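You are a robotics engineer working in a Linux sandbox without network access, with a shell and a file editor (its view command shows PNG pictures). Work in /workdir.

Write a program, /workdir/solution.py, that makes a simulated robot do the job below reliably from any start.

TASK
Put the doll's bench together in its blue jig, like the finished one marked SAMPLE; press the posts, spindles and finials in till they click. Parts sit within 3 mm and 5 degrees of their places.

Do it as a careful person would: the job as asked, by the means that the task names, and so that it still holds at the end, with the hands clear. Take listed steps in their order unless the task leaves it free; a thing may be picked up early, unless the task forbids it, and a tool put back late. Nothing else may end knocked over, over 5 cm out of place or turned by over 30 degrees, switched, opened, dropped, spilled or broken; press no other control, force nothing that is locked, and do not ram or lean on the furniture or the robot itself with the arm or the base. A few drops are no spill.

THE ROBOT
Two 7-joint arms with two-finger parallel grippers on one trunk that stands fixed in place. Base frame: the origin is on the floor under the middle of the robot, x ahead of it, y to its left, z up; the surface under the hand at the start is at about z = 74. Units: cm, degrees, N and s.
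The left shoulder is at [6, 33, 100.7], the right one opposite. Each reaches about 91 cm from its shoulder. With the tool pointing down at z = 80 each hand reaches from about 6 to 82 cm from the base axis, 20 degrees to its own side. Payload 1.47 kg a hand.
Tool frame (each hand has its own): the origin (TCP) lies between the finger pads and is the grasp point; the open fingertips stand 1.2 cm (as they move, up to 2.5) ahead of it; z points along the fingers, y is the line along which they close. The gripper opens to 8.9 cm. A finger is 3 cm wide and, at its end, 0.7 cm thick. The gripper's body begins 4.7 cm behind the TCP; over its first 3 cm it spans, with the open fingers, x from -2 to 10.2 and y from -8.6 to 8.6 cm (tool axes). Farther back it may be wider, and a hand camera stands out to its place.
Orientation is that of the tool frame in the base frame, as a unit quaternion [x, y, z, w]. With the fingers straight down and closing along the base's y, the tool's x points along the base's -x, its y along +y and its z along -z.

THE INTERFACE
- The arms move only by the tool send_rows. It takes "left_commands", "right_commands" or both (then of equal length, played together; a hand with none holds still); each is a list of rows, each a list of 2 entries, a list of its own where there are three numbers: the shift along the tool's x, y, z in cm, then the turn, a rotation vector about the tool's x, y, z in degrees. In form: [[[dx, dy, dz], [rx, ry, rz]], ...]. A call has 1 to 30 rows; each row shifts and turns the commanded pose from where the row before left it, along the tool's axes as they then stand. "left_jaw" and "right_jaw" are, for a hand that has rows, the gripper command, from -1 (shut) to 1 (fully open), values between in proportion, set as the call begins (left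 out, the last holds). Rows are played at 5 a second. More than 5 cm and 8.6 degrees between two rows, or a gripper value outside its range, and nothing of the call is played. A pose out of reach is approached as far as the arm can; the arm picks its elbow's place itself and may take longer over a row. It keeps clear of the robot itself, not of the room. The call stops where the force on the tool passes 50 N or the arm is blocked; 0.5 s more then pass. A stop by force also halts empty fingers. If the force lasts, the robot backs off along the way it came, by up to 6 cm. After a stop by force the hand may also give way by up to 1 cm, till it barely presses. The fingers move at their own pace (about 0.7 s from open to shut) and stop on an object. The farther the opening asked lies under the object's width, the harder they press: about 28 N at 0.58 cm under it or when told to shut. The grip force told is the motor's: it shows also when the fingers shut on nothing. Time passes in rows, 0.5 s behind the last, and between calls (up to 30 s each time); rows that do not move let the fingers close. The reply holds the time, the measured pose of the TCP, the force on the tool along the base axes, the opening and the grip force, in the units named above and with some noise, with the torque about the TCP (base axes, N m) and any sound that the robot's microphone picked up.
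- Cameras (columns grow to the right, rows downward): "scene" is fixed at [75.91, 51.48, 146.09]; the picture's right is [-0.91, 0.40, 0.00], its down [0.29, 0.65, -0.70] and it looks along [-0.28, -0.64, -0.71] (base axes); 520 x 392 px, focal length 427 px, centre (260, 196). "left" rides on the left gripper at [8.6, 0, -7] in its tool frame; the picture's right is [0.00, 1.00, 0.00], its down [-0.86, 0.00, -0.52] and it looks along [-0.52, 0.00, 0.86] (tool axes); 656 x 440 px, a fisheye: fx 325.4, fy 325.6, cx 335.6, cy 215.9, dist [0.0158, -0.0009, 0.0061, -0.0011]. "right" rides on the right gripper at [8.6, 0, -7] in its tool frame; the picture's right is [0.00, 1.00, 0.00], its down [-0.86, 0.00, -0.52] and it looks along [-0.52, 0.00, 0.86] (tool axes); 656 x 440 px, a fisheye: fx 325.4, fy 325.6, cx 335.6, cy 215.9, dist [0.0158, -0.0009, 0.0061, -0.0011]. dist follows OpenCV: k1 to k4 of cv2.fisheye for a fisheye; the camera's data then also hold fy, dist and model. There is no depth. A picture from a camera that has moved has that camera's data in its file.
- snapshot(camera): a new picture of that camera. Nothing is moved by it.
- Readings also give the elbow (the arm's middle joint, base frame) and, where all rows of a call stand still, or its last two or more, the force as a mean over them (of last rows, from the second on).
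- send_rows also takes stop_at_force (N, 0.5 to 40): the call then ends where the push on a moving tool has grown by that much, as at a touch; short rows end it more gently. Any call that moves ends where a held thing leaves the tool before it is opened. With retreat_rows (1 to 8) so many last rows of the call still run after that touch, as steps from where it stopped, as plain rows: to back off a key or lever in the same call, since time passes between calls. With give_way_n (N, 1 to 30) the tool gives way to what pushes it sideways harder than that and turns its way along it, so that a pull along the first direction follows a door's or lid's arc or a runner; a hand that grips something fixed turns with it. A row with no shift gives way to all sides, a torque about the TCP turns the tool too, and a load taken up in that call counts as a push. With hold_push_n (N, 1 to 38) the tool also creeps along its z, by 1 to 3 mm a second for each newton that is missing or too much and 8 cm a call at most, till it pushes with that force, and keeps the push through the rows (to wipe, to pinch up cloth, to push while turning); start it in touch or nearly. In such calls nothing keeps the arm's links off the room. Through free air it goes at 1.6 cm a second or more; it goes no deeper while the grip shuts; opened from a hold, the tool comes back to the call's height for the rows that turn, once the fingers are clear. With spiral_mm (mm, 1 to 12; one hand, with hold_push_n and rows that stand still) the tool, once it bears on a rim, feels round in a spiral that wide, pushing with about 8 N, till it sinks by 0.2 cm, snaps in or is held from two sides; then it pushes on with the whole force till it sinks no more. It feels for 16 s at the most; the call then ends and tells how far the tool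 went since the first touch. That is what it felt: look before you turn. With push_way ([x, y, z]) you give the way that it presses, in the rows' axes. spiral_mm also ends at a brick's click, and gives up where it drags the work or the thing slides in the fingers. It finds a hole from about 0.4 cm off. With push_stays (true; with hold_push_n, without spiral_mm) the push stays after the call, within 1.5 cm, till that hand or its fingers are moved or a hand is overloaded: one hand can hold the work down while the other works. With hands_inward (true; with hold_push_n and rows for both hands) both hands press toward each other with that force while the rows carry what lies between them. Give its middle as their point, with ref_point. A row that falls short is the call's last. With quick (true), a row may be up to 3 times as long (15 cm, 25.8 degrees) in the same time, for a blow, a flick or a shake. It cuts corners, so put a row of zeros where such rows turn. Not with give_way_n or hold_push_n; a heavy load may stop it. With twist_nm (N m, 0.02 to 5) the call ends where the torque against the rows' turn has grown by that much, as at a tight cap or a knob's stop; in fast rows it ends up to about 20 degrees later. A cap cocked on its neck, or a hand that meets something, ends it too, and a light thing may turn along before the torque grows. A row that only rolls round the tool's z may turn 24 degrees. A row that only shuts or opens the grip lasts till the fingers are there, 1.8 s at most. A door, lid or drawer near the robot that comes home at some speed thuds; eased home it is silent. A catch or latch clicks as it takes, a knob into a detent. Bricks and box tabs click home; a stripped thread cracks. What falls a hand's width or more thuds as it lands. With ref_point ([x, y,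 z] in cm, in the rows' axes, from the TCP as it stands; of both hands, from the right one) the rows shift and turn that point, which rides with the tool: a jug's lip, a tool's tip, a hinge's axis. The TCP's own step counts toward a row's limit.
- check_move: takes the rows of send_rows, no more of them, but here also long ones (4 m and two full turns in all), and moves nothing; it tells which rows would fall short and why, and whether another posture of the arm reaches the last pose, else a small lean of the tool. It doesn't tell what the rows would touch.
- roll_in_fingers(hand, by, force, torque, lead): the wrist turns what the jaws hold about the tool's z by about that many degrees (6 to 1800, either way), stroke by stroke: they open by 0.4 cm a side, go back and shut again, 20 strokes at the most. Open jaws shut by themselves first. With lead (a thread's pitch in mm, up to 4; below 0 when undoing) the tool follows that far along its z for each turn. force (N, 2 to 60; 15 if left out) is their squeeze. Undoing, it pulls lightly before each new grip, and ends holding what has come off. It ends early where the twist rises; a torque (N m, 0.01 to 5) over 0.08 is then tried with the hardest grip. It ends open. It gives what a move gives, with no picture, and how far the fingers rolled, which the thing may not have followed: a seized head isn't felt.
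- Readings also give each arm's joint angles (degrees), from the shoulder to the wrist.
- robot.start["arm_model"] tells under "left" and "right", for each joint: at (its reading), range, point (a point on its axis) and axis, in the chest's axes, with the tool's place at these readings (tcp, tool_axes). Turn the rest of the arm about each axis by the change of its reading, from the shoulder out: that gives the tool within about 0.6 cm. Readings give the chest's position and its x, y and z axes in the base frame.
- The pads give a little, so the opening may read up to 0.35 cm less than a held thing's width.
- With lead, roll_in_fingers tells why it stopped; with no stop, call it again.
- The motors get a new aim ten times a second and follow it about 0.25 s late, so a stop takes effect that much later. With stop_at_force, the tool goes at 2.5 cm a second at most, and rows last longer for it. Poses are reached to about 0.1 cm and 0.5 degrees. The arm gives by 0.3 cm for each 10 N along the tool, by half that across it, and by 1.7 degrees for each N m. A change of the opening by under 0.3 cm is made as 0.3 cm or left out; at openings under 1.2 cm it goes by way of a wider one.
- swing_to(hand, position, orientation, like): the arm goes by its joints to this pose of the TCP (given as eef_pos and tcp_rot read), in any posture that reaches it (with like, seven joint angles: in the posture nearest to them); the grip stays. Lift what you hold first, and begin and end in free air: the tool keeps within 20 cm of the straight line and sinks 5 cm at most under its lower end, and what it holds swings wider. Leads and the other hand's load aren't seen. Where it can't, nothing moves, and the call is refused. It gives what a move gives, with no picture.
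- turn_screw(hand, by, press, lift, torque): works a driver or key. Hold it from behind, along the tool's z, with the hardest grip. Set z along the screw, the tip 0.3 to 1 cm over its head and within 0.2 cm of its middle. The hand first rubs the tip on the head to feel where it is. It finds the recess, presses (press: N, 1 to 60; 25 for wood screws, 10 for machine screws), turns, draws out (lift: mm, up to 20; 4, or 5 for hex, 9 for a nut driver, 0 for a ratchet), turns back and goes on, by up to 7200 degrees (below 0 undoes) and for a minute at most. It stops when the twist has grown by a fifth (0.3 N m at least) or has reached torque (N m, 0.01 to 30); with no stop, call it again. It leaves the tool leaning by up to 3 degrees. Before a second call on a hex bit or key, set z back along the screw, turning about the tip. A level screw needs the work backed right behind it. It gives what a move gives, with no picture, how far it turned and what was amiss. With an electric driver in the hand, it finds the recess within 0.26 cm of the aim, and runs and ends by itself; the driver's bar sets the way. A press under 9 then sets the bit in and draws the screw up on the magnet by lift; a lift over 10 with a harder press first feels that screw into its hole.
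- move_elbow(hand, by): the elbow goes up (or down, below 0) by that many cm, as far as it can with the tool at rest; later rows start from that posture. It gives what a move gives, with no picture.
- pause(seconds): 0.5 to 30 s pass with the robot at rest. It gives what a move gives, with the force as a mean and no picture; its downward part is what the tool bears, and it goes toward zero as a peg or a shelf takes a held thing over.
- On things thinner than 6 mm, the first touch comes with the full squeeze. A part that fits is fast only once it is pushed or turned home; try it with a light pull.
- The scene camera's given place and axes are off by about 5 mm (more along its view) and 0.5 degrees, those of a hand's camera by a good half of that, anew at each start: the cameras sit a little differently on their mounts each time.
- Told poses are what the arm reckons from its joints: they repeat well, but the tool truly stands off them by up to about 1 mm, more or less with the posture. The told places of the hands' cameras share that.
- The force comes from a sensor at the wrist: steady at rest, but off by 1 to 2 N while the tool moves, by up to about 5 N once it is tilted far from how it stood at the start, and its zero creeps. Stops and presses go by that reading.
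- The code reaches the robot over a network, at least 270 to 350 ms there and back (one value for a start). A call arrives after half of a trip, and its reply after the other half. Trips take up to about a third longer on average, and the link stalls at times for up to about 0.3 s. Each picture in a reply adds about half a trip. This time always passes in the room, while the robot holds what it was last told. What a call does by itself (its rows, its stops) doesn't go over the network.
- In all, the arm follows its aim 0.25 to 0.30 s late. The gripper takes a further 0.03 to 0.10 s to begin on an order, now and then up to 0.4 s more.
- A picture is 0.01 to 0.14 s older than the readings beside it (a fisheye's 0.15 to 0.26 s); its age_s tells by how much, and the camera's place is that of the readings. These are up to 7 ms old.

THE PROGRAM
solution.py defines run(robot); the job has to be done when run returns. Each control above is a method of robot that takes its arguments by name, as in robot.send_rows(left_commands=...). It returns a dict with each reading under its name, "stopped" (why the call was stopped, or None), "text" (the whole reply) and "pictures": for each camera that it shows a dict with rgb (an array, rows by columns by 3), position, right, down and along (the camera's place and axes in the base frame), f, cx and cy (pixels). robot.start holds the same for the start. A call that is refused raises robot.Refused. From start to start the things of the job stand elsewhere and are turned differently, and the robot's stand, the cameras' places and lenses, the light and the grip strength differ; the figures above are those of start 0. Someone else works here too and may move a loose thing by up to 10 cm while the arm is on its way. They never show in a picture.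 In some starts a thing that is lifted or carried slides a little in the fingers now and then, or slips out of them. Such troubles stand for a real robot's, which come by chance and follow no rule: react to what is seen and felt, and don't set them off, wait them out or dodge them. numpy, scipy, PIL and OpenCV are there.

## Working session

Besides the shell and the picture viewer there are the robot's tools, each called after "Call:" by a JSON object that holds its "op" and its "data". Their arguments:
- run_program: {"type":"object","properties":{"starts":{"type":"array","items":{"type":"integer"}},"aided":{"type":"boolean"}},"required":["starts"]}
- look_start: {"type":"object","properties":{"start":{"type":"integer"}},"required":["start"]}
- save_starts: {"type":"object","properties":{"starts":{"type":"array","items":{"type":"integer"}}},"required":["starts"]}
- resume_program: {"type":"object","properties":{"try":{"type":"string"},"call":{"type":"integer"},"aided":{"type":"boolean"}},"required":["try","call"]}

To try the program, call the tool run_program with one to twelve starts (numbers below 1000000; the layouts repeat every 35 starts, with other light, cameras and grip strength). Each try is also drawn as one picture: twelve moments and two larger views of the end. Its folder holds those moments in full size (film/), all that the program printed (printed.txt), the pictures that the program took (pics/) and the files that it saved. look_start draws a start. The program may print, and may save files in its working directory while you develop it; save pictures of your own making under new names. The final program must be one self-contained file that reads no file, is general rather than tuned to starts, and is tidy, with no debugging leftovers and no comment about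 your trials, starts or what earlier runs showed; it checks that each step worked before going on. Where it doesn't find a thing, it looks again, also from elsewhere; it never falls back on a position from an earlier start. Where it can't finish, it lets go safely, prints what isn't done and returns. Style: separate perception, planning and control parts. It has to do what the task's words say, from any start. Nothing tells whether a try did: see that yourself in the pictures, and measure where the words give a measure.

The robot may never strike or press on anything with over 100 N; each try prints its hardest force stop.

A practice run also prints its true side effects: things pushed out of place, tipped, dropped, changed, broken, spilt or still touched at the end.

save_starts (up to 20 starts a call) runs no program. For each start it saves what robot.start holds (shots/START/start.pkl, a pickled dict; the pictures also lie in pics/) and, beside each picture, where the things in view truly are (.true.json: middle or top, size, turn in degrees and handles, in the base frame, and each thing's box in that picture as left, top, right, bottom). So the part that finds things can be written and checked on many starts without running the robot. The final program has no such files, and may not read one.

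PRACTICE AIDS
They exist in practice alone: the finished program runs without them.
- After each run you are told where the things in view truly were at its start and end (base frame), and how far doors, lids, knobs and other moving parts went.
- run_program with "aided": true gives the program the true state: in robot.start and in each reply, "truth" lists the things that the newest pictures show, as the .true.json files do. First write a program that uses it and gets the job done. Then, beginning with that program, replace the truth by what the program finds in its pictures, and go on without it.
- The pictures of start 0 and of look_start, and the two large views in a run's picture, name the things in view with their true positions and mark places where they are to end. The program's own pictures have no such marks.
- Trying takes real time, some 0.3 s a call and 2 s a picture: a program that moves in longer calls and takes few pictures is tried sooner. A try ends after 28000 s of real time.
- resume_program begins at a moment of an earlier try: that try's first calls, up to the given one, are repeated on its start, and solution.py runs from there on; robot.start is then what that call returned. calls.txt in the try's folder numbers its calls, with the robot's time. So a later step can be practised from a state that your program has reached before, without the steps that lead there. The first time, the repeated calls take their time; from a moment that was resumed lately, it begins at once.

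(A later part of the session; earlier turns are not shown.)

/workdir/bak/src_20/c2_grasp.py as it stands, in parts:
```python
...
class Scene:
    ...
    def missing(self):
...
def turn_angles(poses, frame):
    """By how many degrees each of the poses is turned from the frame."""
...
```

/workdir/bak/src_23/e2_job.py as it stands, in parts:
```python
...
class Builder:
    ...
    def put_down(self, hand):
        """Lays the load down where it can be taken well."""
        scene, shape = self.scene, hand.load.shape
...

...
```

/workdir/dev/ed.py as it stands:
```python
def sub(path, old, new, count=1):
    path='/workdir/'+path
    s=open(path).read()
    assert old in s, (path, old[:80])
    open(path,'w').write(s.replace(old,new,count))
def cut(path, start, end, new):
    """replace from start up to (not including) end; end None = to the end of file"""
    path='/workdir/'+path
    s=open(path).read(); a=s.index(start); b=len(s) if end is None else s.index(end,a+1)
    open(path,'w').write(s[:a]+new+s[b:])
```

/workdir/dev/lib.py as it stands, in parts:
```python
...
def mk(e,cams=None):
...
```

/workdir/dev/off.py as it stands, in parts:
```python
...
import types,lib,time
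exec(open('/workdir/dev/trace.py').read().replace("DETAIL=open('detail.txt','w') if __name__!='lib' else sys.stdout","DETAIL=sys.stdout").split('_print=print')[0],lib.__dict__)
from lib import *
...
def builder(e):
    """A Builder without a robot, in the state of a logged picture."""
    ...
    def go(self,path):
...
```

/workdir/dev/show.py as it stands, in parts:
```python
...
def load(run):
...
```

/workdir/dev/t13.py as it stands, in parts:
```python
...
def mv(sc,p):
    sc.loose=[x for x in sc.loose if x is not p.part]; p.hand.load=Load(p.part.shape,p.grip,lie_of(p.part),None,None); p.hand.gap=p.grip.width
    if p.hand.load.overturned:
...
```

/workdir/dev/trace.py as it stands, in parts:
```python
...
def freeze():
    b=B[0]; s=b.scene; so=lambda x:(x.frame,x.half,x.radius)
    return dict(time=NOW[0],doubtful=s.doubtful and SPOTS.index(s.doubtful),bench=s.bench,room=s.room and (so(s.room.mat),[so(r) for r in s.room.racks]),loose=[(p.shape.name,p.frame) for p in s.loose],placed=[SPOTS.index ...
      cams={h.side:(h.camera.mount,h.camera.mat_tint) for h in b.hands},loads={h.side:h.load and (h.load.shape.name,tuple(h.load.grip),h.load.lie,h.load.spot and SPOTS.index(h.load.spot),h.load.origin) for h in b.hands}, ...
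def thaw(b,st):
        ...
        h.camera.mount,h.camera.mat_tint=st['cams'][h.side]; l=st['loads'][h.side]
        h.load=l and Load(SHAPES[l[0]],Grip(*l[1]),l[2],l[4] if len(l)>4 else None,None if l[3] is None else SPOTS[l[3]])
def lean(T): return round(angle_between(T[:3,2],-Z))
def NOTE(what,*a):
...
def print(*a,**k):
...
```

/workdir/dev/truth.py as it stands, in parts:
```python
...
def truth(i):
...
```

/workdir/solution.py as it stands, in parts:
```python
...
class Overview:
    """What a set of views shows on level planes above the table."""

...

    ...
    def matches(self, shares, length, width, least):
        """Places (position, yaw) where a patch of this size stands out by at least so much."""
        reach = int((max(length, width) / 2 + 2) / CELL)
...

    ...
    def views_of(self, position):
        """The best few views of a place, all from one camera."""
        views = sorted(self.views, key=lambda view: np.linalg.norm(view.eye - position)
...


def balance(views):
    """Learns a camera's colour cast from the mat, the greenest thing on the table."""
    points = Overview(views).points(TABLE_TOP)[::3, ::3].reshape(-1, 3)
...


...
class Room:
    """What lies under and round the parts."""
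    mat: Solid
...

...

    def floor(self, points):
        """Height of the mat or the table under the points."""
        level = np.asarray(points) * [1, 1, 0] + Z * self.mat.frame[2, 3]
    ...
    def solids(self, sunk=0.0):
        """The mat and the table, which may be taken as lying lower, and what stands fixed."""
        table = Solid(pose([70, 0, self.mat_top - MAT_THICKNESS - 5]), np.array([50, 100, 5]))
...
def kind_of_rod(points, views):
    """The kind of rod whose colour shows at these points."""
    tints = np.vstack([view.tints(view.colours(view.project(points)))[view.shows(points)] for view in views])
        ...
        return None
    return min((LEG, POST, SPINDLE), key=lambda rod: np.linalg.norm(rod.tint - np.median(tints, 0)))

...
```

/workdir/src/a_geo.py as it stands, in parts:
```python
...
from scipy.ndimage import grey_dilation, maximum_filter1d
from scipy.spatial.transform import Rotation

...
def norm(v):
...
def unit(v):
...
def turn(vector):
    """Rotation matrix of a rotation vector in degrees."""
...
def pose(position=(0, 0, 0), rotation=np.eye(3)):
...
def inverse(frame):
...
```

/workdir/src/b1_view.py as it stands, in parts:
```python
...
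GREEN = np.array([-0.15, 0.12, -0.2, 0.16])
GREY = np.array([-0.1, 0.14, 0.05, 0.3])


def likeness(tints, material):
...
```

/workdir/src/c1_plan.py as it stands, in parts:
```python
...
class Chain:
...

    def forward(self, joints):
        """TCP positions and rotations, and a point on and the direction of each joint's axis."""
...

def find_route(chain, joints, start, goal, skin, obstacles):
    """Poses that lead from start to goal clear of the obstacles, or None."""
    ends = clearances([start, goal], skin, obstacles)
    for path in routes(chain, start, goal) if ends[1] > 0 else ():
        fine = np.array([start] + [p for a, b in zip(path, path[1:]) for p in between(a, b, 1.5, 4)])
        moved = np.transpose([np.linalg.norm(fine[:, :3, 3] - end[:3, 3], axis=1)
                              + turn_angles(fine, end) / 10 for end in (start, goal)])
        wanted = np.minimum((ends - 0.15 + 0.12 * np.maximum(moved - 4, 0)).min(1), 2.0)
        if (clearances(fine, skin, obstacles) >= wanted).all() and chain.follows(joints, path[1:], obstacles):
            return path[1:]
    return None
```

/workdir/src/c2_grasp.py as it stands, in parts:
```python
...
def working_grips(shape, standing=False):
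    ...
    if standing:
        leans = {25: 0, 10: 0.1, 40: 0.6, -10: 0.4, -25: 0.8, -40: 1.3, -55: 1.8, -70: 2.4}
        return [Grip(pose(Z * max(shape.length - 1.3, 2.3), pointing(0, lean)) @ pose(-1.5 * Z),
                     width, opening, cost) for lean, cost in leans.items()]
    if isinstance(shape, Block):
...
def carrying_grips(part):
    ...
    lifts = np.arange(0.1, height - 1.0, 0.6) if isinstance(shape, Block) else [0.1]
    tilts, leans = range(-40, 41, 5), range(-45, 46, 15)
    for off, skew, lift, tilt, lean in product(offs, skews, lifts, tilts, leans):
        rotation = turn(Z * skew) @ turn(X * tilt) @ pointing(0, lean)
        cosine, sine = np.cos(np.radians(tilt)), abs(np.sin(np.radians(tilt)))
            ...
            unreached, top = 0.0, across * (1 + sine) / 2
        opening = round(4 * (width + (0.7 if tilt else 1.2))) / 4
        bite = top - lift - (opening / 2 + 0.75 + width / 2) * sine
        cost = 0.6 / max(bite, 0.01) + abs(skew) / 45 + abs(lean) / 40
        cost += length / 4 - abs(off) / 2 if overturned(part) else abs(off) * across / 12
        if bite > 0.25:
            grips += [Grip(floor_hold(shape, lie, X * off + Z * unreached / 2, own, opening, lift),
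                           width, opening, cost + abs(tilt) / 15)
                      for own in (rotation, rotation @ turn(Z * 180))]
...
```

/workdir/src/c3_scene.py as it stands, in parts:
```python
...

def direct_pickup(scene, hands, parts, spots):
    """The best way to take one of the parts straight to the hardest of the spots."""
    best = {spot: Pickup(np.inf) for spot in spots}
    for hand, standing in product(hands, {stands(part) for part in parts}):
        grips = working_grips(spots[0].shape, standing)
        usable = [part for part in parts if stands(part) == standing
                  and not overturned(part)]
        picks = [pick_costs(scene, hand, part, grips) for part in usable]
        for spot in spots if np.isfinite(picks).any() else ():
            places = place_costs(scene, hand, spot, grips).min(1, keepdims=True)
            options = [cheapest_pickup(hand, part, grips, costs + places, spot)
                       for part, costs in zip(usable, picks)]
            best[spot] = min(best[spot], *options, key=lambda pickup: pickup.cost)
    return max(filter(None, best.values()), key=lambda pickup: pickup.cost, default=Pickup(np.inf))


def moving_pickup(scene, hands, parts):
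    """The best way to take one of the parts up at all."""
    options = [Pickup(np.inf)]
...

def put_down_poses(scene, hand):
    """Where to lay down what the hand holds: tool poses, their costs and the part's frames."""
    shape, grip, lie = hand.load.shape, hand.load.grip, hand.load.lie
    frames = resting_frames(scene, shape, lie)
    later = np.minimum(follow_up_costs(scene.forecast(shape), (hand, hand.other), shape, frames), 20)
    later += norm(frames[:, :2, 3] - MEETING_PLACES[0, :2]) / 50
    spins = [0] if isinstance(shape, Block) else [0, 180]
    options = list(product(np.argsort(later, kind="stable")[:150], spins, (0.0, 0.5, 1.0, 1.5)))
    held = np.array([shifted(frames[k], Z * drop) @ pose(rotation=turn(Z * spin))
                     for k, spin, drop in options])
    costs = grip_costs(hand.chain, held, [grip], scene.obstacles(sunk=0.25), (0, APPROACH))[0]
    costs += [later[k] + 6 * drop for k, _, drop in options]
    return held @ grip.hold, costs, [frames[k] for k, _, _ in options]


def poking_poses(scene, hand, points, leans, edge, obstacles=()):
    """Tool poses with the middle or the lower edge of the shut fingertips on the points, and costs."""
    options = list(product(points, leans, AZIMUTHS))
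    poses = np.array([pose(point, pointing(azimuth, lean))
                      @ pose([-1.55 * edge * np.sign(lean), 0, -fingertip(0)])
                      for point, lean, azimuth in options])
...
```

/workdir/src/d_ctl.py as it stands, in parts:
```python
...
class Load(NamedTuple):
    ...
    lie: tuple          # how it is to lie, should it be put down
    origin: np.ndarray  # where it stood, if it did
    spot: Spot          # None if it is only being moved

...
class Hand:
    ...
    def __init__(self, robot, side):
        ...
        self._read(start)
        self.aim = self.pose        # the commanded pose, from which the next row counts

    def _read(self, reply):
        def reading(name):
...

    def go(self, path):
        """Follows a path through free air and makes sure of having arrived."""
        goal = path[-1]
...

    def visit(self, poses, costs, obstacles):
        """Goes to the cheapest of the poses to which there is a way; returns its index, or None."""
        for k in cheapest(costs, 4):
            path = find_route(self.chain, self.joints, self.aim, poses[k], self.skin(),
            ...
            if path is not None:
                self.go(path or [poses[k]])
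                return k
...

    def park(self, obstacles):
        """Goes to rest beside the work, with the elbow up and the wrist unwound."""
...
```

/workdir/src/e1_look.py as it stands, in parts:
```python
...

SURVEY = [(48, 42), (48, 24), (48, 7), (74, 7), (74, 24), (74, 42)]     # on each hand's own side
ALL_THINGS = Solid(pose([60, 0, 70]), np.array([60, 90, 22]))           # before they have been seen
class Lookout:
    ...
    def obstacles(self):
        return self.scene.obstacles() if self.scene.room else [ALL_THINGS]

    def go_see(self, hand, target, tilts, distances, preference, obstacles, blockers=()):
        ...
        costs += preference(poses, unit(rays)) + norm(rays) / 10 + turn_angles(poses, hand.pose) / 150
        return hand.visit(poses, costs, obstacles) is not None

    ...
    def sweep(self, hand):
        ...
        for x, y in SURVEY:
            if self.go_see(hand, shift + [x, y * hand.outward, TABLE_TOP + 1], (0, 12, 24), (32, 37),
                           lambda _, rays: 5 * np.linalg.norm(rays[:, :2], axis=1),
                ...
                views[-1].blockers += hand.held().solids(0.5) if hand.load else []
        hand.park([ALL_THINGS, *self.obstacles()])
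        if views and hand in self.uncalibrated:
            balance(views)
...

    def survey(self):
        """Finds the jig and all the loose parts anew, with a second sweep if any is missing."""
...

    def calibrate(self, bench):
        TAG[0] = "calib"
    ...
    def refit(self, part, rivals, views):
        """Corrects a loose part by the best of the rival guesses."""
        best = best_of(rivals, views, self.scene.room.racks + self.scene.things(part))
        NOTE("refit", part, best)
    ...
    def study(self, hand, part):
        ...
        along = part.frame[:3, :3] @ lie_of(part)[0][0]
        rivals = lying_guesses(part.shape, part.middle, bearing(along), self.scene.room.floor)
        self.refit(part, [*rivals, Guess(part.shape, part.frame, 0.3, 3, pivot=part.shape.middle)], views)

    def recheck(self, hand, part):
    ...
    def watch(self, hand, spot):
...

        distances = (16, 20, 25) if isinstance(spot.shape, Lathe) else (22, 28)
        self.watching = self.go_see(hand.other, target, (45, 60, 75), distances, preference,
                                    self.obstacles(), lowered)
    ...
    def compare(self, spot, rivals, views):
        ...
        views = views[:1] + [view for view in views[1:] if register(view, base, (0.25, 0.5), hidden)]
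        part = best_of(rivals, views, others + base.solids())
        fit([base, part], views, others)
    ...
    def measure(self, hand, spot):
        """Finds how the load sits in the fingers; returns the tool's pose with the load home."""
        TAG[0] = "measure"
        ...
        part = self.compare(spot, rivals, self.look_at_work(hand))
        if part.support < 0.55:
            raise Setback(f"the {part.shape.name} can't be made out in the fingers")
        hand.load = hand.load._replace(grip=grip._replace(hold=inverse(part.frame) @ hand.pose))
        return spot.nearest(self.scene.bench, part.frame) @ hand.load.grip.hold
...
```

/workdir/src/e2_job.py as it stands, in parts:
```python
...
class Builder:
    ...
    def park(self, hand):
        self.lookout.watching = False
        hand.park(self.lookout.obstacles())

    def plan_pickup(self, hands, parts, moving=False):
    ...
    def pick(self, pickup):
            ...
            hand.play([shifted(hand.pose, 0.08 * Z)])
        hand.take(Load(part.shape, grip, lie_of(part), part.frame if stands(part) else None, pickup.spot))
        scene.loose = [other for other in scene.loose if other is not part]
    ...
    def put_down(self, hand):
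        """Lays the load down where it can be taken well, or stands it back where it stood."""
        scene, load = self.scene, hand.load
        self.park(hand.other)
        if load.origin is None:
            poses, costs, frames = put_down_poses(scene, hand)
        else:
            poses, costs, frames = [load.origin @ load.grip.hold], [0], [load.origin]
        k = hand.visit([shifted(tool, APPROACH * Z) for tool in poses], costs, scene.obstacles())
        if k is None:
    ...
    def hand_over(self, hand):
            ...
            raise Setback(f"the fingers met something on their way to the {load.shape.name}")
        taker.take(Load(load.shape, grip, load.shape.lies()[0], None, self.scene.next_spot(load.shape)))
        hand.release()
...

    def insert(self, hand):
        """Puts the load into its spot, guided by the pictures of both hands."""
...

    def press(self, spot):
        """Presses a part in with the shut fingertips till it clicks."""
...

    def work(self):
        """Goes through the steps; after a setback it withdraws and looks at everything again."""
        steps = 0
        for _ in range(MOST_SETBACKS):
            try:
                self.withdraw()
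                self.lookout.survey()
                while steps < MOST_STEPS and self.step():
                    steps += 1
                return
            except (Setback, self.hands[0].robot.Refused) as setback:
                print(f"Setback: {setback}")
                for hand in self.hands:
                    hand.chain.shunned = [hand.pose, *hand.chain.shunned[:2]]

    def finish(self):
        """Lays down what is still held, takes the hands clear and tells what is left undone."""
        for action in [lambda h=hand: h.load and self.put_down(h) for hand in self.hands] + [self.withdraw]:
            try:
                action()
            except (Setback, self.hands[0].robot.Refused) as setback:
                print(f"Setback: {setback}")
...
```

View /workdir/view/m.png

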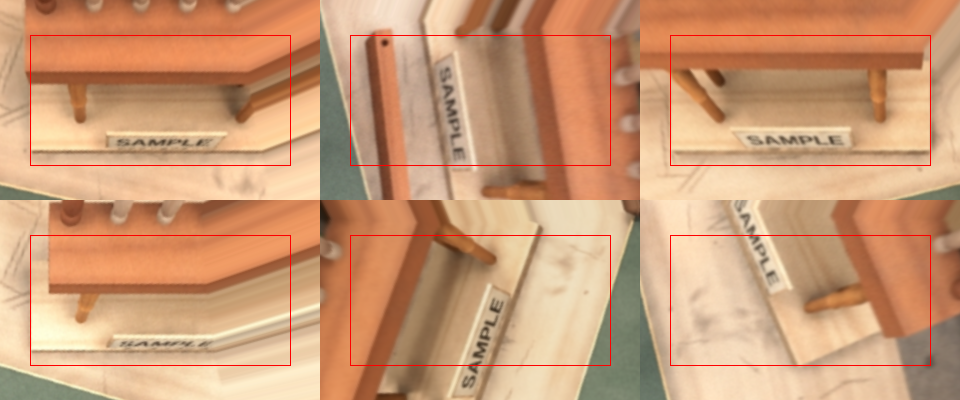

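```bash
cd /workdir/dev && cat > ../src/b3_find.py <<'E'


# ======================================================================================
# Perception: finding the things on the table
# ======================================================================================

TABLE_TOP, MAT_THICKNESS = 74.0, 1.0
CELL = 0.3
AREA = np.array([[26.0, -62.0], [106.0, 62.0]])     # the part of the table that is searched
FAR_SIDE = Solid(pose([110, 0, TABLE_TOP]), np.array([20, 100, 23]))    # till the sample is found
LEVELS = (0.4, -0.4, 1.4, 2.4, 4.0, 10.4)   # over the mat: on it, on the table, on other things


class Overview:
    """What a set of views shows on level planes above the table."""

    def __init__(self, views, blockers=()):
        self.views, self.blockers, self.layers = views, list(blockers), {}
        self.grid = np.stack(np.meshgrid(*[np.arange(*ends, CELL) for ends in AREA.T]), -1)
        self.tops = np.zeros(self.grid.shape[:2])   # how high the things reach that are known
        self.take(blockers)

    def points(self, height):
        return np.dstack([self.grid, np.full(self.tops.shape, height)])

    def layer(self, height):
        """For each view of the plane at this height: tints, what stands out light, and weights."""
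        if height not in self.layers:
            points, layer = self.points(height), []
            few = points[1::3, 1::3]
            for view in self.views:
                steep = np.clip(4 * unit(view.eye - few)[..., 2] - 2, 0.01, 1)
                weight = cv2.resize(view.shows(few, self.blockers) * steep, self.tops.shape[::-1])
                colours = view.colours(view.project(points))
                light = np.log(colours[..., 1] + 6)
                light = np.clip((light - cv2.GaussianBlur(light, (0, 0), 1.0 / CELL)) / 0.08, 0, 1)
                layer.append([np.float32(own) for own in (view.tints(colours), light, weight)])
            self.layers[height] = layer
        return self.layers[height]

    def share(self, height, *materials, lighter=False):
        """For each free cell, the share of the views that show one of the materials there."""
        layer = self.layer(height)
        votes = sum(weight * np.max([likeness(tints, material) for material in materials], 0)
                    * (light if lighter else 1) for tints, light, weight in layer)
        return np.float32((self.tops + 0.3 < height) * votes / (sum(own[2] for own in layer) + 0.02))

    def take(self, solids, margin=0.0):
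        """Notes things that have been explained."""
        for solid in solids:
            middle = solid.frame[2, 3]
            top = middle + np.abs(solid.frame[2, :3]) @ solid.half + solid.radius
            self.tops = np.maximum(self.tops, top * (solid.distances(self.points(middle)) < margin))

    def tops_under(self, points, ceiling):
        """Heights of the known things under the points, but for those that reach the ceiling."""
        cells = np.clip(np.rint((points[:, :2] - AREA[0]) / CELL), 0, np.array(self.tops.shape[::-1]) - 1)
        tops = self.tops[tuple(cells.astype(int).T[::-1])]
        return tops * (tops < ceiling)

    def matches(self, shares, length, width, least):
        """Places (position, yaw) where a patch of this size stands out by at least so much."""
        reach = int((max(length, width) / 2 + 2) / CELL)
        offsets = np.stack(np.meshgrid(*[np.arange(-reach, reach + 1) * CELL] * 2), -1)
        yaws = np.arange(0, 180, np.clip(60 * width / length, 4, 30)) if length > width else [0]
        scores = []
        for yaw in yaws:
            beyond = (np.abs(offsets @ turn(Z * yaw)[:2, :2]) - [length / 2, width / 2]).max(-1)
            inside, ring = beyond < 0, (beyond > 0.5) & (beyond < 1.3)
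            scores.append(cv2.filter2D(shares, -1, inside / inside.sum() - ring / ring.sum()))
        best, which = np.max(scores, 0), np.argmax(scores, 0)
        peaks = map(tuple, np.argwhere((best > least) & (best == cv2.dilate(best, np.ones((9, 9))))))
        return [(self.grid[peak], yaws[which[peak]]) for peak in sorted(peaks, key=lambda p: -best[p])[:16]]

    def patches(self, mask, least_width, low, high):
        """Boxes between two heights round the patches of a mask, long in x, the largest first."""
        brush = np.ones((int(least_width / CELL),) * 2)
        mask = cv2.morphologyEx(np.uint8(mask), cv2.MORPH_OPEN, brush)
        outlines = cv2.findContours(mask, cv2.RETR_EXTERNAL, cv2.CHAIN_APPROX_SIMPLE)[0]
        for outline in sorted(outlines, key=cv2.contourArea, reverse=True):
            middle, size, yaw = cv2.minAreaRect(outline)
            frame = pose([*AREA[0] + CELL * np.array(middle), (low + high) / 2],
                         turn(Z * (yaw + 90 * (size[1] > size[0]))))
            yield Solid(frame, np.array([*CELL * (np.sort(size)[::-1] + 1), high - low]) / 2)

    def views_of(self, position):
        """The best few views of a place, all from one camera."""
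        views = sorted(self.views, key=lambda view: np.linalg.norm(view.eye - position)
                       - 100 * view.shows(position[None], self.blockers)[0])
        return [view for view in views if view.camera is views[0].camera][:3]


def balance(views):
    """Learns a camera's colour cast from the mat, the greenest thing on the table."""
    points = Overview(views).points(TABLE_TOP)[::3, ::3].reshape(-1, 3)
    colours = np.vstack([view.colours(view.project(points[view.shows(points)])) for view in views])
    tints = views[0].tints(colours[(colours[:, 1] > 50) & (colours[:, 0] < 200)])
    middle = np.median(tints[tints[:, 1] < np.percentile(tints[:, 1], 10)], 0)
    for _ in range(4):
        middle = np.median(tints[np.linalg.norm(tints - middle, axis=1) < 0.09], 0)
    views[0].camera.mat_tint = views[0].camera.mat_tint + middle


@dataclass
class Room:
    """What lies under and round the parts."""
    mat: Solid
    fixtures: list      # the sample and the racks

    @property
    def mat_top(self):
        return self.mat.frame[2, 3] + self.mat.half[2]

    def floor(self, points):
        """Height of the mat or the table under the points."""
        level = np.asarray(points) * [1, 1, 0] + Z * self.mat.frame[2, 3]
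        return self.mat_top - MAT_THICKNESS * (self.mat.distances(level) > 0)

    def solids(self, sunk=0.0):
        """The mat and the table, which may be taken as lying lower, and what stands fixed."""
        table = Solid(pose([70, 0, self.mat_top - MAT_THICKNESS - 5]), np.array([50, 100, 5]))
        return [replace(floor, frame=shifted(floor.frame, -sunk * Z))
                for floor in (table, self.mat)] + self.fixtures


def lying_guesses(shape, position, yaw, floor):
    """The ways in which a shape may lie at this place, as low as an uneven floor lets it."""
    frame, flat = pose([*position[:2], 0], turn(Z * yaw)), isinstance(shape, Block)
    for rotation, length, width, height in shape.lies():
        spots = np.array(list(product(*np.linspace(-0.5, 0.5, 15) * [[length], [width * flat]], [0])))
        heights = floor(place(frame, spots))
        plane = linprog(Z, -spots - Z, -heights, bounds=[(-1, 1), (-flat, flat), (0, None)]).x
        rest = frame @ pose(Z * plane[2], turn_onto(Z, [*-plane[:2], 1])) @ pose(Z * height / 2)
        twist = [7, 1.5 + 15 / length] if np.ptp(heights) else [1.5, 1]
        yield Guess(shape, rest @ pose(rotation @ -shape.middle, rotation), [0.4, 0.3, 0.2],
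                    [*twist, 45 / length + 1], rest[:3, :3], shape.middle)


def stands(part):
    return isinstance(part.shape, Lathe) and part.frame[2, 2] > 0.9


def overturned(part):
    return isinstance(part.shape, Block) and part.frame[2, 2] < 0.7


def best_of(guesses, views, blockers=(), lead=0.0):
    """Fits rival guesses; returns the one best borne out, the first having a lead in support."""
    guesses = list(guesses)
    for guess in guesses:
        fit([guess], views, blockers)
    return max(guesses, key=lambda guess: guess.evidence + lead * guess.seen * (guess is guesses[0]))


def kind_of_rod(points, views):
    """The kind of rod whose colour shows at these points."""
    tints = np.vstack([view.tints(view.colours(view.project(points)))[view.shows(points)] for view in views])
    if not len(tints):
        return None
    return min((LEG, POST, SPINDLE), key=lambda rod: np.linalg.norm(rod.tint - np.median(tints, 0)))


def find_bench(overview, group, height, last=None):
    """A jig or bench whose frame is at this height, or None.

    Its back faces away from the robot, or the way it did in the last frame.
    """
    back, frames = (X, []) if last is None else (last[:3, 1], [last])
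    for shape, own in group.members:
        if shape in (JIG, SEAT):
            shares = overview.share(height + own[2, 3] + shape.half[2], shape.material)
            for position, yaw in overview.matches(shares, *2 * shape.half[:2], 0.15)[:5]:
                frames.append(pose([*position, height], turn(Z * (yaw + 180 * (heading(yaw + 90) @ back < 0)))))
    guesses = [Guess(group, frame, [0.7, 0.7, 0.3], [0.5, 0.5, 2]) for frame in frames]
    for guess in guesses:
        fit([guess], overview.views_of(guess.middle + 4 * Z))
        if guess.support > 0.7:
            break
    return max((guess for guess in guesses if guess.support > 0.4), key=lambda guess: guess.evidence, default=None)


def find_room(overview, jig, finished):
    """The mat under the jig, and the sample, which is like the finished group, on its board."""
    mat_top = jig.frame[2, 3] - JIG.half[2]
    green = np.uint8(overview.share(mat_top, GREEN, BLUE) > 0.6)
    green = cv2.morphologyEx(cv2.medianBlur(green, 7), cv2.MORPH_CLOSE, np.ones((21, 21)))
    mat = next(overview.patches(green, 5, mat_top - 3, mat_top), None)
    sample = find_bench(overview, finished, mat_top + 1.3)
    boxes = [([0, 0, -1.0], [13.2, 5.2, 1.6]), ([0, 0, 10.0], [11.7, 3.1, 10.0])]
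    return mat and Room(mat, [Solid(sample.frame @ pose(middle), np.array(half)) for middle, half in boxes]
                        if sample else [FAR_SIDE])


def find_racks(overview, room, parts):
    """Solids for the racks on the mat, in which these parts may stand."""
    grey = overview.share(room.mat_top + 1.0, GREY) > 0.45
    grey &= room.mat.distances(overview.points(room.mat_top - 1.5)) < -1.2
    for part in filter(stands, parts):
        grey |= norm(overview.grid - part.middle[:2]) < 1.4
    grey = cv2.morphologyEx(cv2.medianBlur(np.uint8(grey), 5), cv2.MORPH_CLOSE, np.ones((13, 13)))
    blockers = [solid for part in parts for solid in part.solids()]
    for patch in overview.patches(grey, 1.3, room.mat_top, room.mat_top + 1.6):
        shape = min(RACKS, key=lambda rack: abs(rack.half[0] - patch.half[0]))
        rack = Guess(shape, shifted(patch.frame, (shape.half[2] - 0.8) * Z), [0.25, 0.25, 0.05], [0.1, 0.1, 1])
        fit([rack], overview.views_of(rack.middle), blockers)
        fits = rack.support > 0.3 and (np.abs(shape.half - patch.half) < 1.0).all()
        yield rack.solids(0.1)[0] if fits else patch


def standing_proposals(overview, room, shape):
    """For each place where a rod of this shape may stand, a guess at it."""
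    shares = np.min([overview.share(room.mat_top + up, BROWN, PALE) for up in (2.4, 4.0, 5.5, 7.0)], 0)
    for position, _ in overview.matches(shares, 0.9, 0.9, 0.3):
        points = [*position, room.mat_top] + np.linspace(2.4, 7.4, 6)[:, None] * Z
        if kind_of_rod(points, overview.views_of(points[2])) is shape:
            yield [Guess(shape, pose([*position, room.mat_top + 0.1]), [0.25, 0.25, 0.1], 0.7)]


def lying_proposals(overview, room, shape):
    """For each place where the shape may lie or lean, the rival guesses at how it does."""
    if isinstance(shape, Block):
        materials, patch, rise, skews = [BROWN], (*2 * shape.half[:2], 0.45), 1.0, [0]
    elif shape is FINIAL:
        materials, patch, rise, skews = [BROWN, DUSKY], (2.2, 1.2, 0.35), 0.0, [-30, 0, 30, 90]
    else:
        materials, patch, rise, skews = [shape.material], (shape.length, 1.1, 0.33), 0.0, [0]
    for level, material in product(room.mat_top + rise + np.array(LEVELS), materials):
        def uneven(points):
            return np.maximum(room.floor(points), overview.tops_under(points, level + 1.8))

        for position, yaw in overview.matches(overview.share(level, material, lighter=shape is SPINDLE), *patch):
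            points = [*position, level] + np.linspace(-3, 3, 7)[:, None] * heading(yaw)
            if shape not in RODS or kind_of_rod(points, overview.views_of(points[3])) is shape:
                guesses = {guess.frame.round(1).tobytes(): guess for floor in (uneven, room.floor) for skew in skews
                           for guess in lying_guesses(shape, position, yaw + skew, floor)}
                yield [guess for guess in guesses.values() if abs(guess.middle[2] - level) < 1.7 - 0.5 * (not rise)]


def find_parts(overview, room, wanted):
    """Up to the wanted number of loose parts of each shape: first those that stand or are large."""
    found, searches = [], [(shape, lying_proposals) for shape in (SEAT, RAIL)]
    searches += [*product(RODS, [standing_proposals]), *product((*RODS, FINIAL), [lying_proposals])]

    def enough(shape):
        return sum(part.shape is shape and part.support > 0.6 for part in found) >= wanted[shape]

    for shape, proposals in searches:
        for guesses in () if enough(shape) else proposals(overview, room, shape):
            known = overview.blockers + [solid for part in found for solid in part.solids()]
            guesses = [guess for guess in guesses if min(solid.distances(guess.middle) for solid in known) > 0.1]
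            guess = guesses and best_of(guesses, overview.views_of(guesses[0].middle), known)
            if guess and guess.support > 0.45 and guess.seen > 25:
                found.append(guess)
                overview.take(guess.solids(), 0.5)
                if enough(shape):
                    break
    found.sort(key=lambda part: -part.support)
    return [part for shape in wanted for part in [own for own in found if own.shape is shape][:wanted[shape]]]
E
python3 - <<'E'
import sys; sys.path.insert(0,'/workdir/dev')
from ed import *
sub('src/a_geo.py','from scipy.spatial','from scipy.optimize import linear_sum_assignment, linprog\nfrom scipy.spatial')
sub('src/b1_view.py',"GREY = np.array([-0.1, 0.14, 0.05, 0.3])\n","GREY = np.array([-0.1, 0.14, 0.05, 0.3])\nDRAB = np.array([-0.3, 0.3, -0.2, 0.5])\n")
s=open('/workdir/src/b1_view.py').read().rstrip('\n')+'''
RODS = (LEG, POST, SPINDLE)
RACKS = [Block("rack", size, DRAB) for size in ((8.1, 2.05, 1.15), (16.2, 2.5, 1.5), (19.6, 2.05, 1.15))]
'''
open('/workdir/src/b1_view.py','w').write(s)
sub('src/b3_find.py','min((LEG, POST, SPINDLE), key','min(RODS, key')
sub('src/c3_scene.py','scene.room.racks','scene.room.fixtures')
sub('src/e1_look.py','scene.room.racks','scene.room.fixtures')
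sub('dev/trace.py','[so(r) for r in s.room.racks]','[so(r) for r in s.room.fixtures]')
sub('dev/trace.py',"for r in s.room.racks])","for r in s.room.fixtures])")
E
grep -n 'UNSEEN\|RACK_HEIGHT\|\.racks' ../src/*.py *.py | cut -c1-120; head -c 300 ../src/b2_fit.py; tail -c 200 ../src/b1_view.py
```

```text
t11.py:15:    room,loose=find_things(Overview(V),b,Counter(x.shape for x in SPOTS)); print(out,'t%.0f'%(time.time()-t),'
t20.py:8:    for r in sorted(b.scene.room.racks,key=lambda r:(round(r.frame[1,3]/20),r.frame[0,3])):
# ======================================================================================
# Perception: fitting shapes to pictures
# ======================================================================================

SAMPLING = 0.5      # pixels between the colours read across an edge


def modes7), (2.3, 0.74), (2.78, 0.51), (3.0, 0.15)], DUSKY, (0.52, 0.28))
RODS = (LEG, POST, SPINDLE)
RACKS = [Block("rack", size, DRAB) for size in ((8.1, 2.05, 1.15), (16.2, 2.5, 1.5), (19.6, 2.05, 1.15))]
```

```bash
cd /workdir/dev && python3 - <<'E'
from ed import *
# ---- planning
sub('src/c1_plan.py','''    def forward(self, joints):''','''    def shun(self, frame):
        self.shunned = [frame, *self.shunned[:2]]

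    def forward(self, joints):''')
cut('src/c1_plan.py','def find_route',None,'''def find_route(chain, joints, start, goal, skin, obstacles):
    """Poses that lead from start to goal clear of the obstacles, or None; close ones if it is tight."""
    ends, tight = clearances([start, goal], skin, obstacles), None
    for path in routes(chain, start, goal) if ends[1] > 0 else ():
        fine = np.array([start] + [p for a, b in zip(path, path[1:]) for p in between(a, b, 1.5, 4)])
        moved = np.transpose([norm(fine[:, :3, 3] - end[:3, 3]) + turn_angles(fine, end) / 10
                              for end in (start, goal)])
        wanted = (ends - 0.15 + 0.12 * np.maximum(moved - 4, 0)).min(1)
        room = clearances(fine, skin, obstacles)
        roomy, passable = ((room >= np.minimum(wanted, most)).all() for most in (2.0, 0.8))
        if (roomy or passable and not tight) and chain.follows(joints, path[1:], obstacles):
            if roomy:
                return path[1:]
            tight = list(fine[1:])
    return tight
''')
sub('src/c2_grasp.py','leans = {25: 0, 10: 0.1, 40: 0.6, -10','leans = {25: 0, 10: 0.1, 40: 0.6, 55: 1.6, -10')
sub('src/c2_grasp.py','''    for off, skew, lift, tilt, lean in product(offs, skews, lifts, tilts, leans):
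''','''    for off, skew, lift, (tilt, play), lean in product(offs, skews, lifts, tilts, leans):
''')
sub('src/c2_grasp.py','''    tilts, leans = range(-40, 41, 5), range(-45, 46, 15)
''','''    tilts, leans = [(0, 1.2), *product(range(-40, 41, 5), [0.7])], range(-45, 46, 15)
''')
sub('src/c2_grasp.py','(width + (0.7 if tilt else 1.2))','(width + play)')
sub('src/c2_grasp.py','abs(skew) / 45 + abs(lean) / 40\n','abs(skew) / 45 + abs(lean) / 40 + abs(tilt) / 15 + 1.2 - play\n')
sub('src/c2_grasp.py','width, opening, cost + abs(tilt) / 15)','width, opening, cost)')
cut('src/c3_scene.py','def direct_pickup','def moving_pickup','''def direct_pickup(scene, hands, parts, spots):
    """Shares the parts out among the spots, and returns the hardest of the pickups that go straight there."""
    best = {pair: Pickup(np.inf) for pair in product(range(len(parts)), range(len(spots)))}
    for hand, standing in product(hands, {stands(part) for part in parts}):
        grips = working_grips(spots[0].shape, standing)
        picks = {n: pick_costs(scene, hand, part, grips) for n, part in enumerate(parts)
                 if stands(part) == standing and not overturned(part)}
        for k, spot in enumerate(spots) if np.isfinite(list(picks.values())).any() else ():
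            places = place_costs(scene, hand, spot, grips).min(1, keepdims=True)
            for n, costs in picks.items():
                option = cheapest_pickup(hand, parts[n], grips, costs + places, spot)
                best[n, k] = min(best[n, k], option, key=lambda pickup: pickup.cost)
    table = np.reshape([min(pickup.cost, 50) for pickup in best.values()], (len(parts), -1))
    chosen = [best[pair] for pair in zip(*linear_sum_assignment(table))]
    return max(filter(None, chosen), key=lambda pickup: pickup.cost, default=Pickup(np.inf))


''')
cut('src/c3_scene.py','def put_down_poses','def poking_poses','''def put_down_poses(scene, hand):
    """Where to lay down what the hand holds: tool poses, their costs and the part's frames.

    Where the gripper is in the way, the part is let go a little higher, a rod with one end raised.
    """
    shape, grip, lie = hand.load.shape, hand.load.grip, hand.load.lie
    frames = resting_frames(scene, shape, lie)
    later = np.minimum(follow_up_costs(scene.forecast(shape), (hand, hand.other), shape, frames), 20)
    later += norm(frames[:, :2, 3] - MEETING_PLACES[0, :2]) / 50
    spins = [0] if isinstance(shape, Block) else [0, 180]
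    ways = [(drop, 0) for drop in (0.0, 0.5, 1.0, 1.5)] + [(0, slope) for slope in (15, 30, 45) if shape in RODS]
    options = list(product(np.argsort(later, kind="stable")[:150], spins, ways))
    held = np.array([shifted(frames[k], Z * drop) @ pose(rotation=turn(-Y * slope) @ turn(Z * spin))
                     for k, spin, (drop, slope) in options])
    costs = grip_costs(hand.chain, held, [grip], scene.obstacles(sunk=0.25), (0, APPROACH))[0]
    costs += [later[k] + 6 * drop + slope / 8 for k, _, (drop, slope) in options]
    return held @ grip.hold, costs, [frames[k] for k, _, _ in options]


''')
# ---- control
sub('src/d_ctl.py','''    origin: np.ndarray  # where it stood, if it did
''','')
sub('src/d_ctl.py','''    def go(self, path):
        """Follows a path through free air and makes sure of having arrived."""''','''    def go(self, path, exact=True):
        """Follows a path through free air; if exact, it makes sure of having arrived."""''')
sub('src/d_ctl.py','''            self.aim = self.pose
            raise Setback(f"the {self.side} hand fell short of its aim")''','''            self.aim = self.pose
            if exact:
                raise Setback(f"the {self.side} hand fell short of its aim")''')
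sub('src/d_ctl.py','def visit(self, poses, costs, obstacles):','def visit(self, poses, costs, obstacles, exact=True):')
sub('src/d_ctl.py','cheapest(costs, 4)','cheapest(costs, 6)')
sub('src/d_ctl.py','self.go(path or [poses[k]])','self.go(path or [poses[k]], exact)')
sub('src/d_ctl.py','''    def park(self, obstacles):''','''    def stand_aside(self, obstacles):
        """Takes a load out of the other hand's way, but keeps it low and well over the table."""
        poses = np.array([pose([x, 34 * self.outward, z], turn(Z * azimuth) @ self.aim[:3, :3])
                          for x, z, azimuth in product((46, 56), (90, 97), AZIMUTHS)])
        costs = rate(self.chain, poses, self.skin(), obstacles, 2.5) + turn_angles(poses, self.aim) / 100
        if self.visit(poses, costs + poses[:, 2, 3] / 10, obstacles, False) is None:
            self.park(obstacles)

    def park(self, obstacles):''')
# ---- looking
sub('src/e1_look.py','SURVEY = [(48, 42), (48, 24), (48, 7), (74, 7), (74, 24), (74, 42)]     # on each','SURVEY = [(48, 42), (48, 24), (48, 7), (74, 7), (94, 12), (74, 24), (74, 42)]   # on each')
sub('src/e1_look.py','if self.scene.room else [ALL_THINGS]','if self.scene.room else [ALL_THINGS, FAR_SIDE]')
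sub('src/e1_look.py','return hand.visit(poses, costs, obstacles) is not None','return hand.visit(poses, costs, obstacles, False) is not None')
sub('src/e1_look.py','(0, 12, 24), (32, 37),','(0, 12, 24, 38), (32, 37),')
cut('src/e1_look.py','    def survey(self)','    def calibrate','''    def survey(self, hands):
        """Finds the jig anew and, given both hands, the loose parts; it sweeps again if any is missing."""
        scene, views = self.scene, []
        wanted = Counter(spot.shape for spot in SPOTS if spot not in scene.placed)
        wanted.subtract(hand.load.shape for hand in self.hands if hand.load)
        for _ in range(2):
            TAG[0] = "survey"
            views += [view for hand in hands for view in self.sweep(hand)]
            self.sweeps += 1
            height = scene.bench[2, 3] if scene.room else TABLE_TOP + MAT_THICKNESS + JIG.half[2]
            bench = find_bench(Overview(views), scene.assembly(without=scene.doubtful), height, scene.bench)
            if bench is None:
                raise Setback("the jig was not found")
            scene.bench = bench.frame
            if len(hands) < 2:
                break
            if self.uncalibrated:
                self.map_room(bench, views, wanted)
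                self.calibrate(bench)
                self.map_room(bench, views, wanted)
            else:
                scene.loose = find_parts(Overview(views, bench.solids() + scene.room.fixtures), scene.room, wanted)
            NOTE("survey", self)
            if len(scene.loose) == sum(wanted.values()):
                break

    def map_room(self, jig, views, wanted):
        """Finds the things that stay where they are, and the loose parts among them."""
        overview = Overview(views)
        room = find_room(overview, jig, Group([(spot.shape, spot.frame) for spot in SPOTS]))
        if room is None:
            raise Setback("the mat was not found")
        overview.add_blockers(jig.solids() + room.fixtures)
        parts = find_parts(overview, room, wanted)
        room.fixtures += find_racks(overview, room, parts)
        self.scene.bench, self.scene.room, self.scene.loose = jig.frame, room, parts

''')
sub('src/e1_look.py','''        overview = Overview(views)
        room = find_room(overview, jig,''','''        room = find_room(Overview(views), jig,''')
sub('src/e1_look.py','''        overview.add_blockers(jig.solids() + room.fixtures)
''','''        overview = Overview(views, jig.solids() + room.fixtures)
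''')
sub('src/e1_look.py','''        rivals = lying_guesses(part.shape, part.middle, bearing(along), self.scene.room.floor)
        self.refit(part, [*rivals, Guess(part.shape, part.frame, 0.3, 3, pivot=part.shape.middle)], views)
''','''        rivals = list(lying_guesses(part.shape, part.middle, bearing(along), self.scene.room.floor))
        middle = part.shape.middle
        for flip in (0, 180) if isinstance(part.shape, Lathe) else (0,):
            frame = part.frame @ pose(middle, turn(Y * flip)) @ pose(-middle)
            rivals.append(Guess(part.shape, frame, 0.3, 3, pivot=middle))
        self.refit(part, rivals, views)
''')
sub('src/e1_look.py','''        distances = (16, 20, 25) if isinstance(spot.shape, Lathe) else (22, 28)
        self.watching = self.go_see(hand.other, target, (45, 60, 75), distances, preference,''','''        distances = (16, 20, 25, 31, 38) if isinstance(spot.shape, Lathe) else (22, 28, 35)
        self.watching = self.go_see(hand.other, target, (30, 45, 60, 75, 85), distances, preference,''')
sub('src/e1_look.py','part = best_of(rivals, views, others + base.solids())','part = best_of(rivals, views, others + base.solids(), 0.08)')
sub('src/e1_look.py','''returns the tool's pose with the load home."""''','''the tool's pose with the load home, or None."""''')
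sub('src/e1_look.py','''        if part.support < 0.55:
            raise Setback(f"the {part.shape.name} can't be made out in the fingers")
''','''        moved = norm(place(part.frame, spot.mating_points()) - place(held.frame, spot.mating_points()))
        if part.support < (0.42 if moved.max() < 0.15 else 0.55):
            return None
''')
# ---- building
sub('src/e2_job.py','''        hand.park(self.lookout.obstacles())
''','''        (hand.stand_aside if hand.load else hand.park)(self.lookout.obstacles())
''')
sub('src/e2_job.py','lie_of(part), part.frame if stands(part) else None, pickup.spot))','lie_of(part), pickup.spot))')
sub('src/e2_job.py','load.shape.lies()[0], None, self.scene','load.shape.lies()[0], self.scene')
sub('src/e2_job.py','''where it can be taken well, or stands it back where it stood."""''','''where it can be taken well."""''')
sub('src/e2_job.py','''        if load.origin is None:
            poses, costs, frames = put_down_poses(scene, hand)
        else:
            poses, costs, frames = [load.origin @ load.grip.hold], [0], [load.origin]
''','''        poses, costs, frames = put_down_poses(scene, hand)
''')
cut('src/e2_job.py','    def insert(self','    def press(self','''    def guide_in(self, hand, spot):
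        """Lines the load up by the pictures of both hands and lowers it; True if it went in."""
        for attempt in range(6):
            home = self.lookout.measure(hand, spot)
            if home is None:
                break
            tips = place(inverse(hand.load.grip.hold), spot.mating_points())
            entry = shifted(home, (spot.depth + 0.3) * Z)
            misses = place(entry, tips) - place(hand.pose, tips)
            NOTE("miss", misses)
            if (np.abs(misses) > np.array([0.06, 0.06, 0.3]) + 0.02 * attempt).any():
                hand.settle(entry, tips)
            elif self.lower(hand, spot, home):
                return True
            else:
                hand.line(shifted(entry, Z), 1.0)
        return False

    def insert(self, hand):
        """Puts the load into its spot, if need be from other sides; else it is to be taken anew."""
        scene, spot = self.scene, hand.load.spot
        hand.clicked = False
        for attempt in range(3):
            if not self.bring_over(hand, spot):
                break
            if (self.lookout.watching or attempt == 2) and self.guide_in(hand, spot):
                hand.release()
                scene.placed.append(spot)
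                scene.clicked += [spot] if spot.clicks and hand.clicked else []
                scene.doubtful = spot
                hand.rise(APPROACH)
                TAG[0] = "judge"
                self.lookout.judge(self.lookout.look_at_work(hand))
                return
            for own in self.hands:
                own.chain.shun(own.pose)
            hand.rise(HOVER)
        hand.load = hand.load._replace(spot=None)

''')
cut('src/e2_job.py','    def work(self','    def finish','''    def work(self):
        """Goes through the steps; after a setback it withdraws and looks again.

        A hand that holds something joins in the looking only if the work is stuck.
        """
        steps, stuck = 0, False
        for _ in range(MOST_SETBACKS):
            before = steps
            try:
                self.withdraw()
                self.lookout.survey([hand for hand in self.hands if stuck or not hand.load])
                while steps < MOST_STEPS and self.step():
                    steps += 1
                return
            except (Setback, self.hands[0].robot.Refused) as setback:
                print(f"Setback: {setback}")
                stuck = steps == before
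                for hand in self.hands:
                    hand.chain.shun(hand.pose)

''')
sub('src/e1_look.py','''        hand.park([ALL_THINGS, *self.obstacles()])
''','''        (hand.stand_aside if hand.load else hand.park)([ALL_THINGS, *self.obstacles()])
''')
sub('dev/trace.py',',h.load.origin) for h',') for h')
sub('dev/trace.py','l[2],l[4] if len(l)>4 else None,None if','l[2],None if')
sub('dev/t13.py','lie_of(p.part),None,None)','lie_of(p.part),None)')
E
cat > t23.py <<'E'
# find parts in the recorded first surveys and compare with the truth
from off import *
import sys
def tru(s): return truth(int(s)%35)
for run in sys.argv[1:]:
    L=load(run); n=next(i for i,e in enumerate(L) if e['tag']!='survey'); e=next(x for x in L if x['tag'] not in('survey','calib'))
    b=builder(e); cams={h.side:h.camera for h in b.hands}; V=[mk(x,cams) for x in L[:n]]; t=time.time()
    jig=find_bench(Overview(V),Group([(JIG,pose())]),76.7); b.scene.placed=[]
    b.lookout.map_room(jig,V,Counter(x.shape for x in SPOTS)); s=b.scene; T=tru(run.split('_')[1])
    errs=[min(norm(p.middle-t['centre']) for t in T) for p in s.loose]
    print(run,'t%.0f'%(time.time()-t),len(s.loose),'worst %.2f'%max(errs),'least sup %.2f'%min(p.support for p in s.loose),[(r.frame[:2,3].round(1).tolist(),(2*r.half).round(1).tolist()) for r in s.room.fixtures if r.half[2]<5],flush=True)
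E
python3 t23.py 24_46 24_47 24_52 24_57 24_64 24_68 23_5 23_29 23_33 2>&1 | tail -20
```

```text
24_46 t9 15 worst 0.11 least sup 0.67 [([91.9, 4.6], [26.4, 10.4, 3.2]), ([67.9, -24.3], [19.6, 2.0, 1.2]), ([55.0, 27.6], [16.2, 2.5, 1.5]), ([67.9, 28.0], [8.1, 2.0, 1.2]), ([54.9, -22.9], [8.1, 2.0, 1.2])]
24_47 t12 15 worst 0.18 least sup 0.70 [([73.4, -34.1], [20.1, 2.7, 1.6]), ([60.0, 17.9], [16.2, 2.5, 1.5]), ([73.1, 18.0], [8.1, 2.0, 1.2]), ([60.1, -33.0], [8.1, 2.0, 1.2])]
24_52 t12 15 worst 0.12 least sup 0.76 [([97.1, 11.3], [26.4, 10.4, 3.2]), ([73.1, -19.0], [19.8, 2.7, 1.6]), ([60.0, 32.8], [16.2, 2.5, 1.5]), ([73.1, 33.0], [8.1, 2.0, 1.2]), ([59.9, -18.0], [8.1, 2.0, 1.2])]
24_57 t14 15 worst 0.25 least sup 0.75 [([73.4, -19.1], [20.1, 2.7, 1.6]), ([60.0, 32.9], [16.2, 2.5, 1.5]), ([73.1, 33.0], [8.1, 2.0, 1.2]), ([60.0, -18.1], [8.1, 2.0, 1.2]), ([75.2, 6.0], [3.0, 2.1, 1.6])]
24_64 t12 15 worst 0.15 least sup 0.66 [([68.1, -24.3], [19.6, 2.0, 1.2]), ([55.0, 27.7], [16.2, 2.5, 1.5]), ([55.0, -23.0], [8.1, 2.0, 1.2]), ([67.9, 27.9], [8.1, 2.0, 1.2]), ([57.2, -3.5], [12.9, 1.5, 1.6])]
24_68 t9 15 worst 0.15 least sup 0.65 [([91.0, 15.7], [26.4, 10.4, 3.2]), ([69.0, -14.0], [20.1, 4.2, 1.6]), ([55.0, 37.9], [16.2, 2.5, 1.5]), ([67.9, 38.0], [8.1, 2.0, 1.2]), ([54.9, -13.0], [8.1, 2.0, 1.2]), ([56.4, 12.5], [1.8, 1.8, 1.6])]
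23_5 t9 15 worst 0.17 least sup 0.62 [([93.0, 2.6], [26.4, 10.4, 3.2]), ([68.0, -24.2], [19.6, 2.0, 1.2]), ([55.0, 27.4], [16.2, 2.5, 1.5]), ([67.9, 28.0], [8.1, 2.0, 1.2]), ([55.0, -22.9], [8.1, 2.0, 1.2])]
23_29 t13 15 worst 0.26 least sup 0.79 [([68.1, -24.4], [19.6, 2.0, 1.2]), ([55.1, 27.6], [16.2, 2.5, 1.5]), ([68.0, 27.9], [8.1, 2.0, 1.2]), ([55.0, -22.5], [8.1, 2.0, 1.2]), ([57.2, -3.8], [12.3, 1.5, 1.6])]
23_33 t8 15 worst 0.22 least sup 0.62 [([91.1, 15.6], [26.4, 10.4, 3.2]), ([68.0, -14.2], [19.6, 2.0, 1.2]), ([55.0, 37.8], [16.2, 2.5, 1.5]), ([67.9, 37.9], [8.1, 2.0, 1.2]), ([55.0, -13.0], [8.1, 2.0, 1.2]), ([56.4, 12.5], [2.4, 1.8, 1.6])]
```

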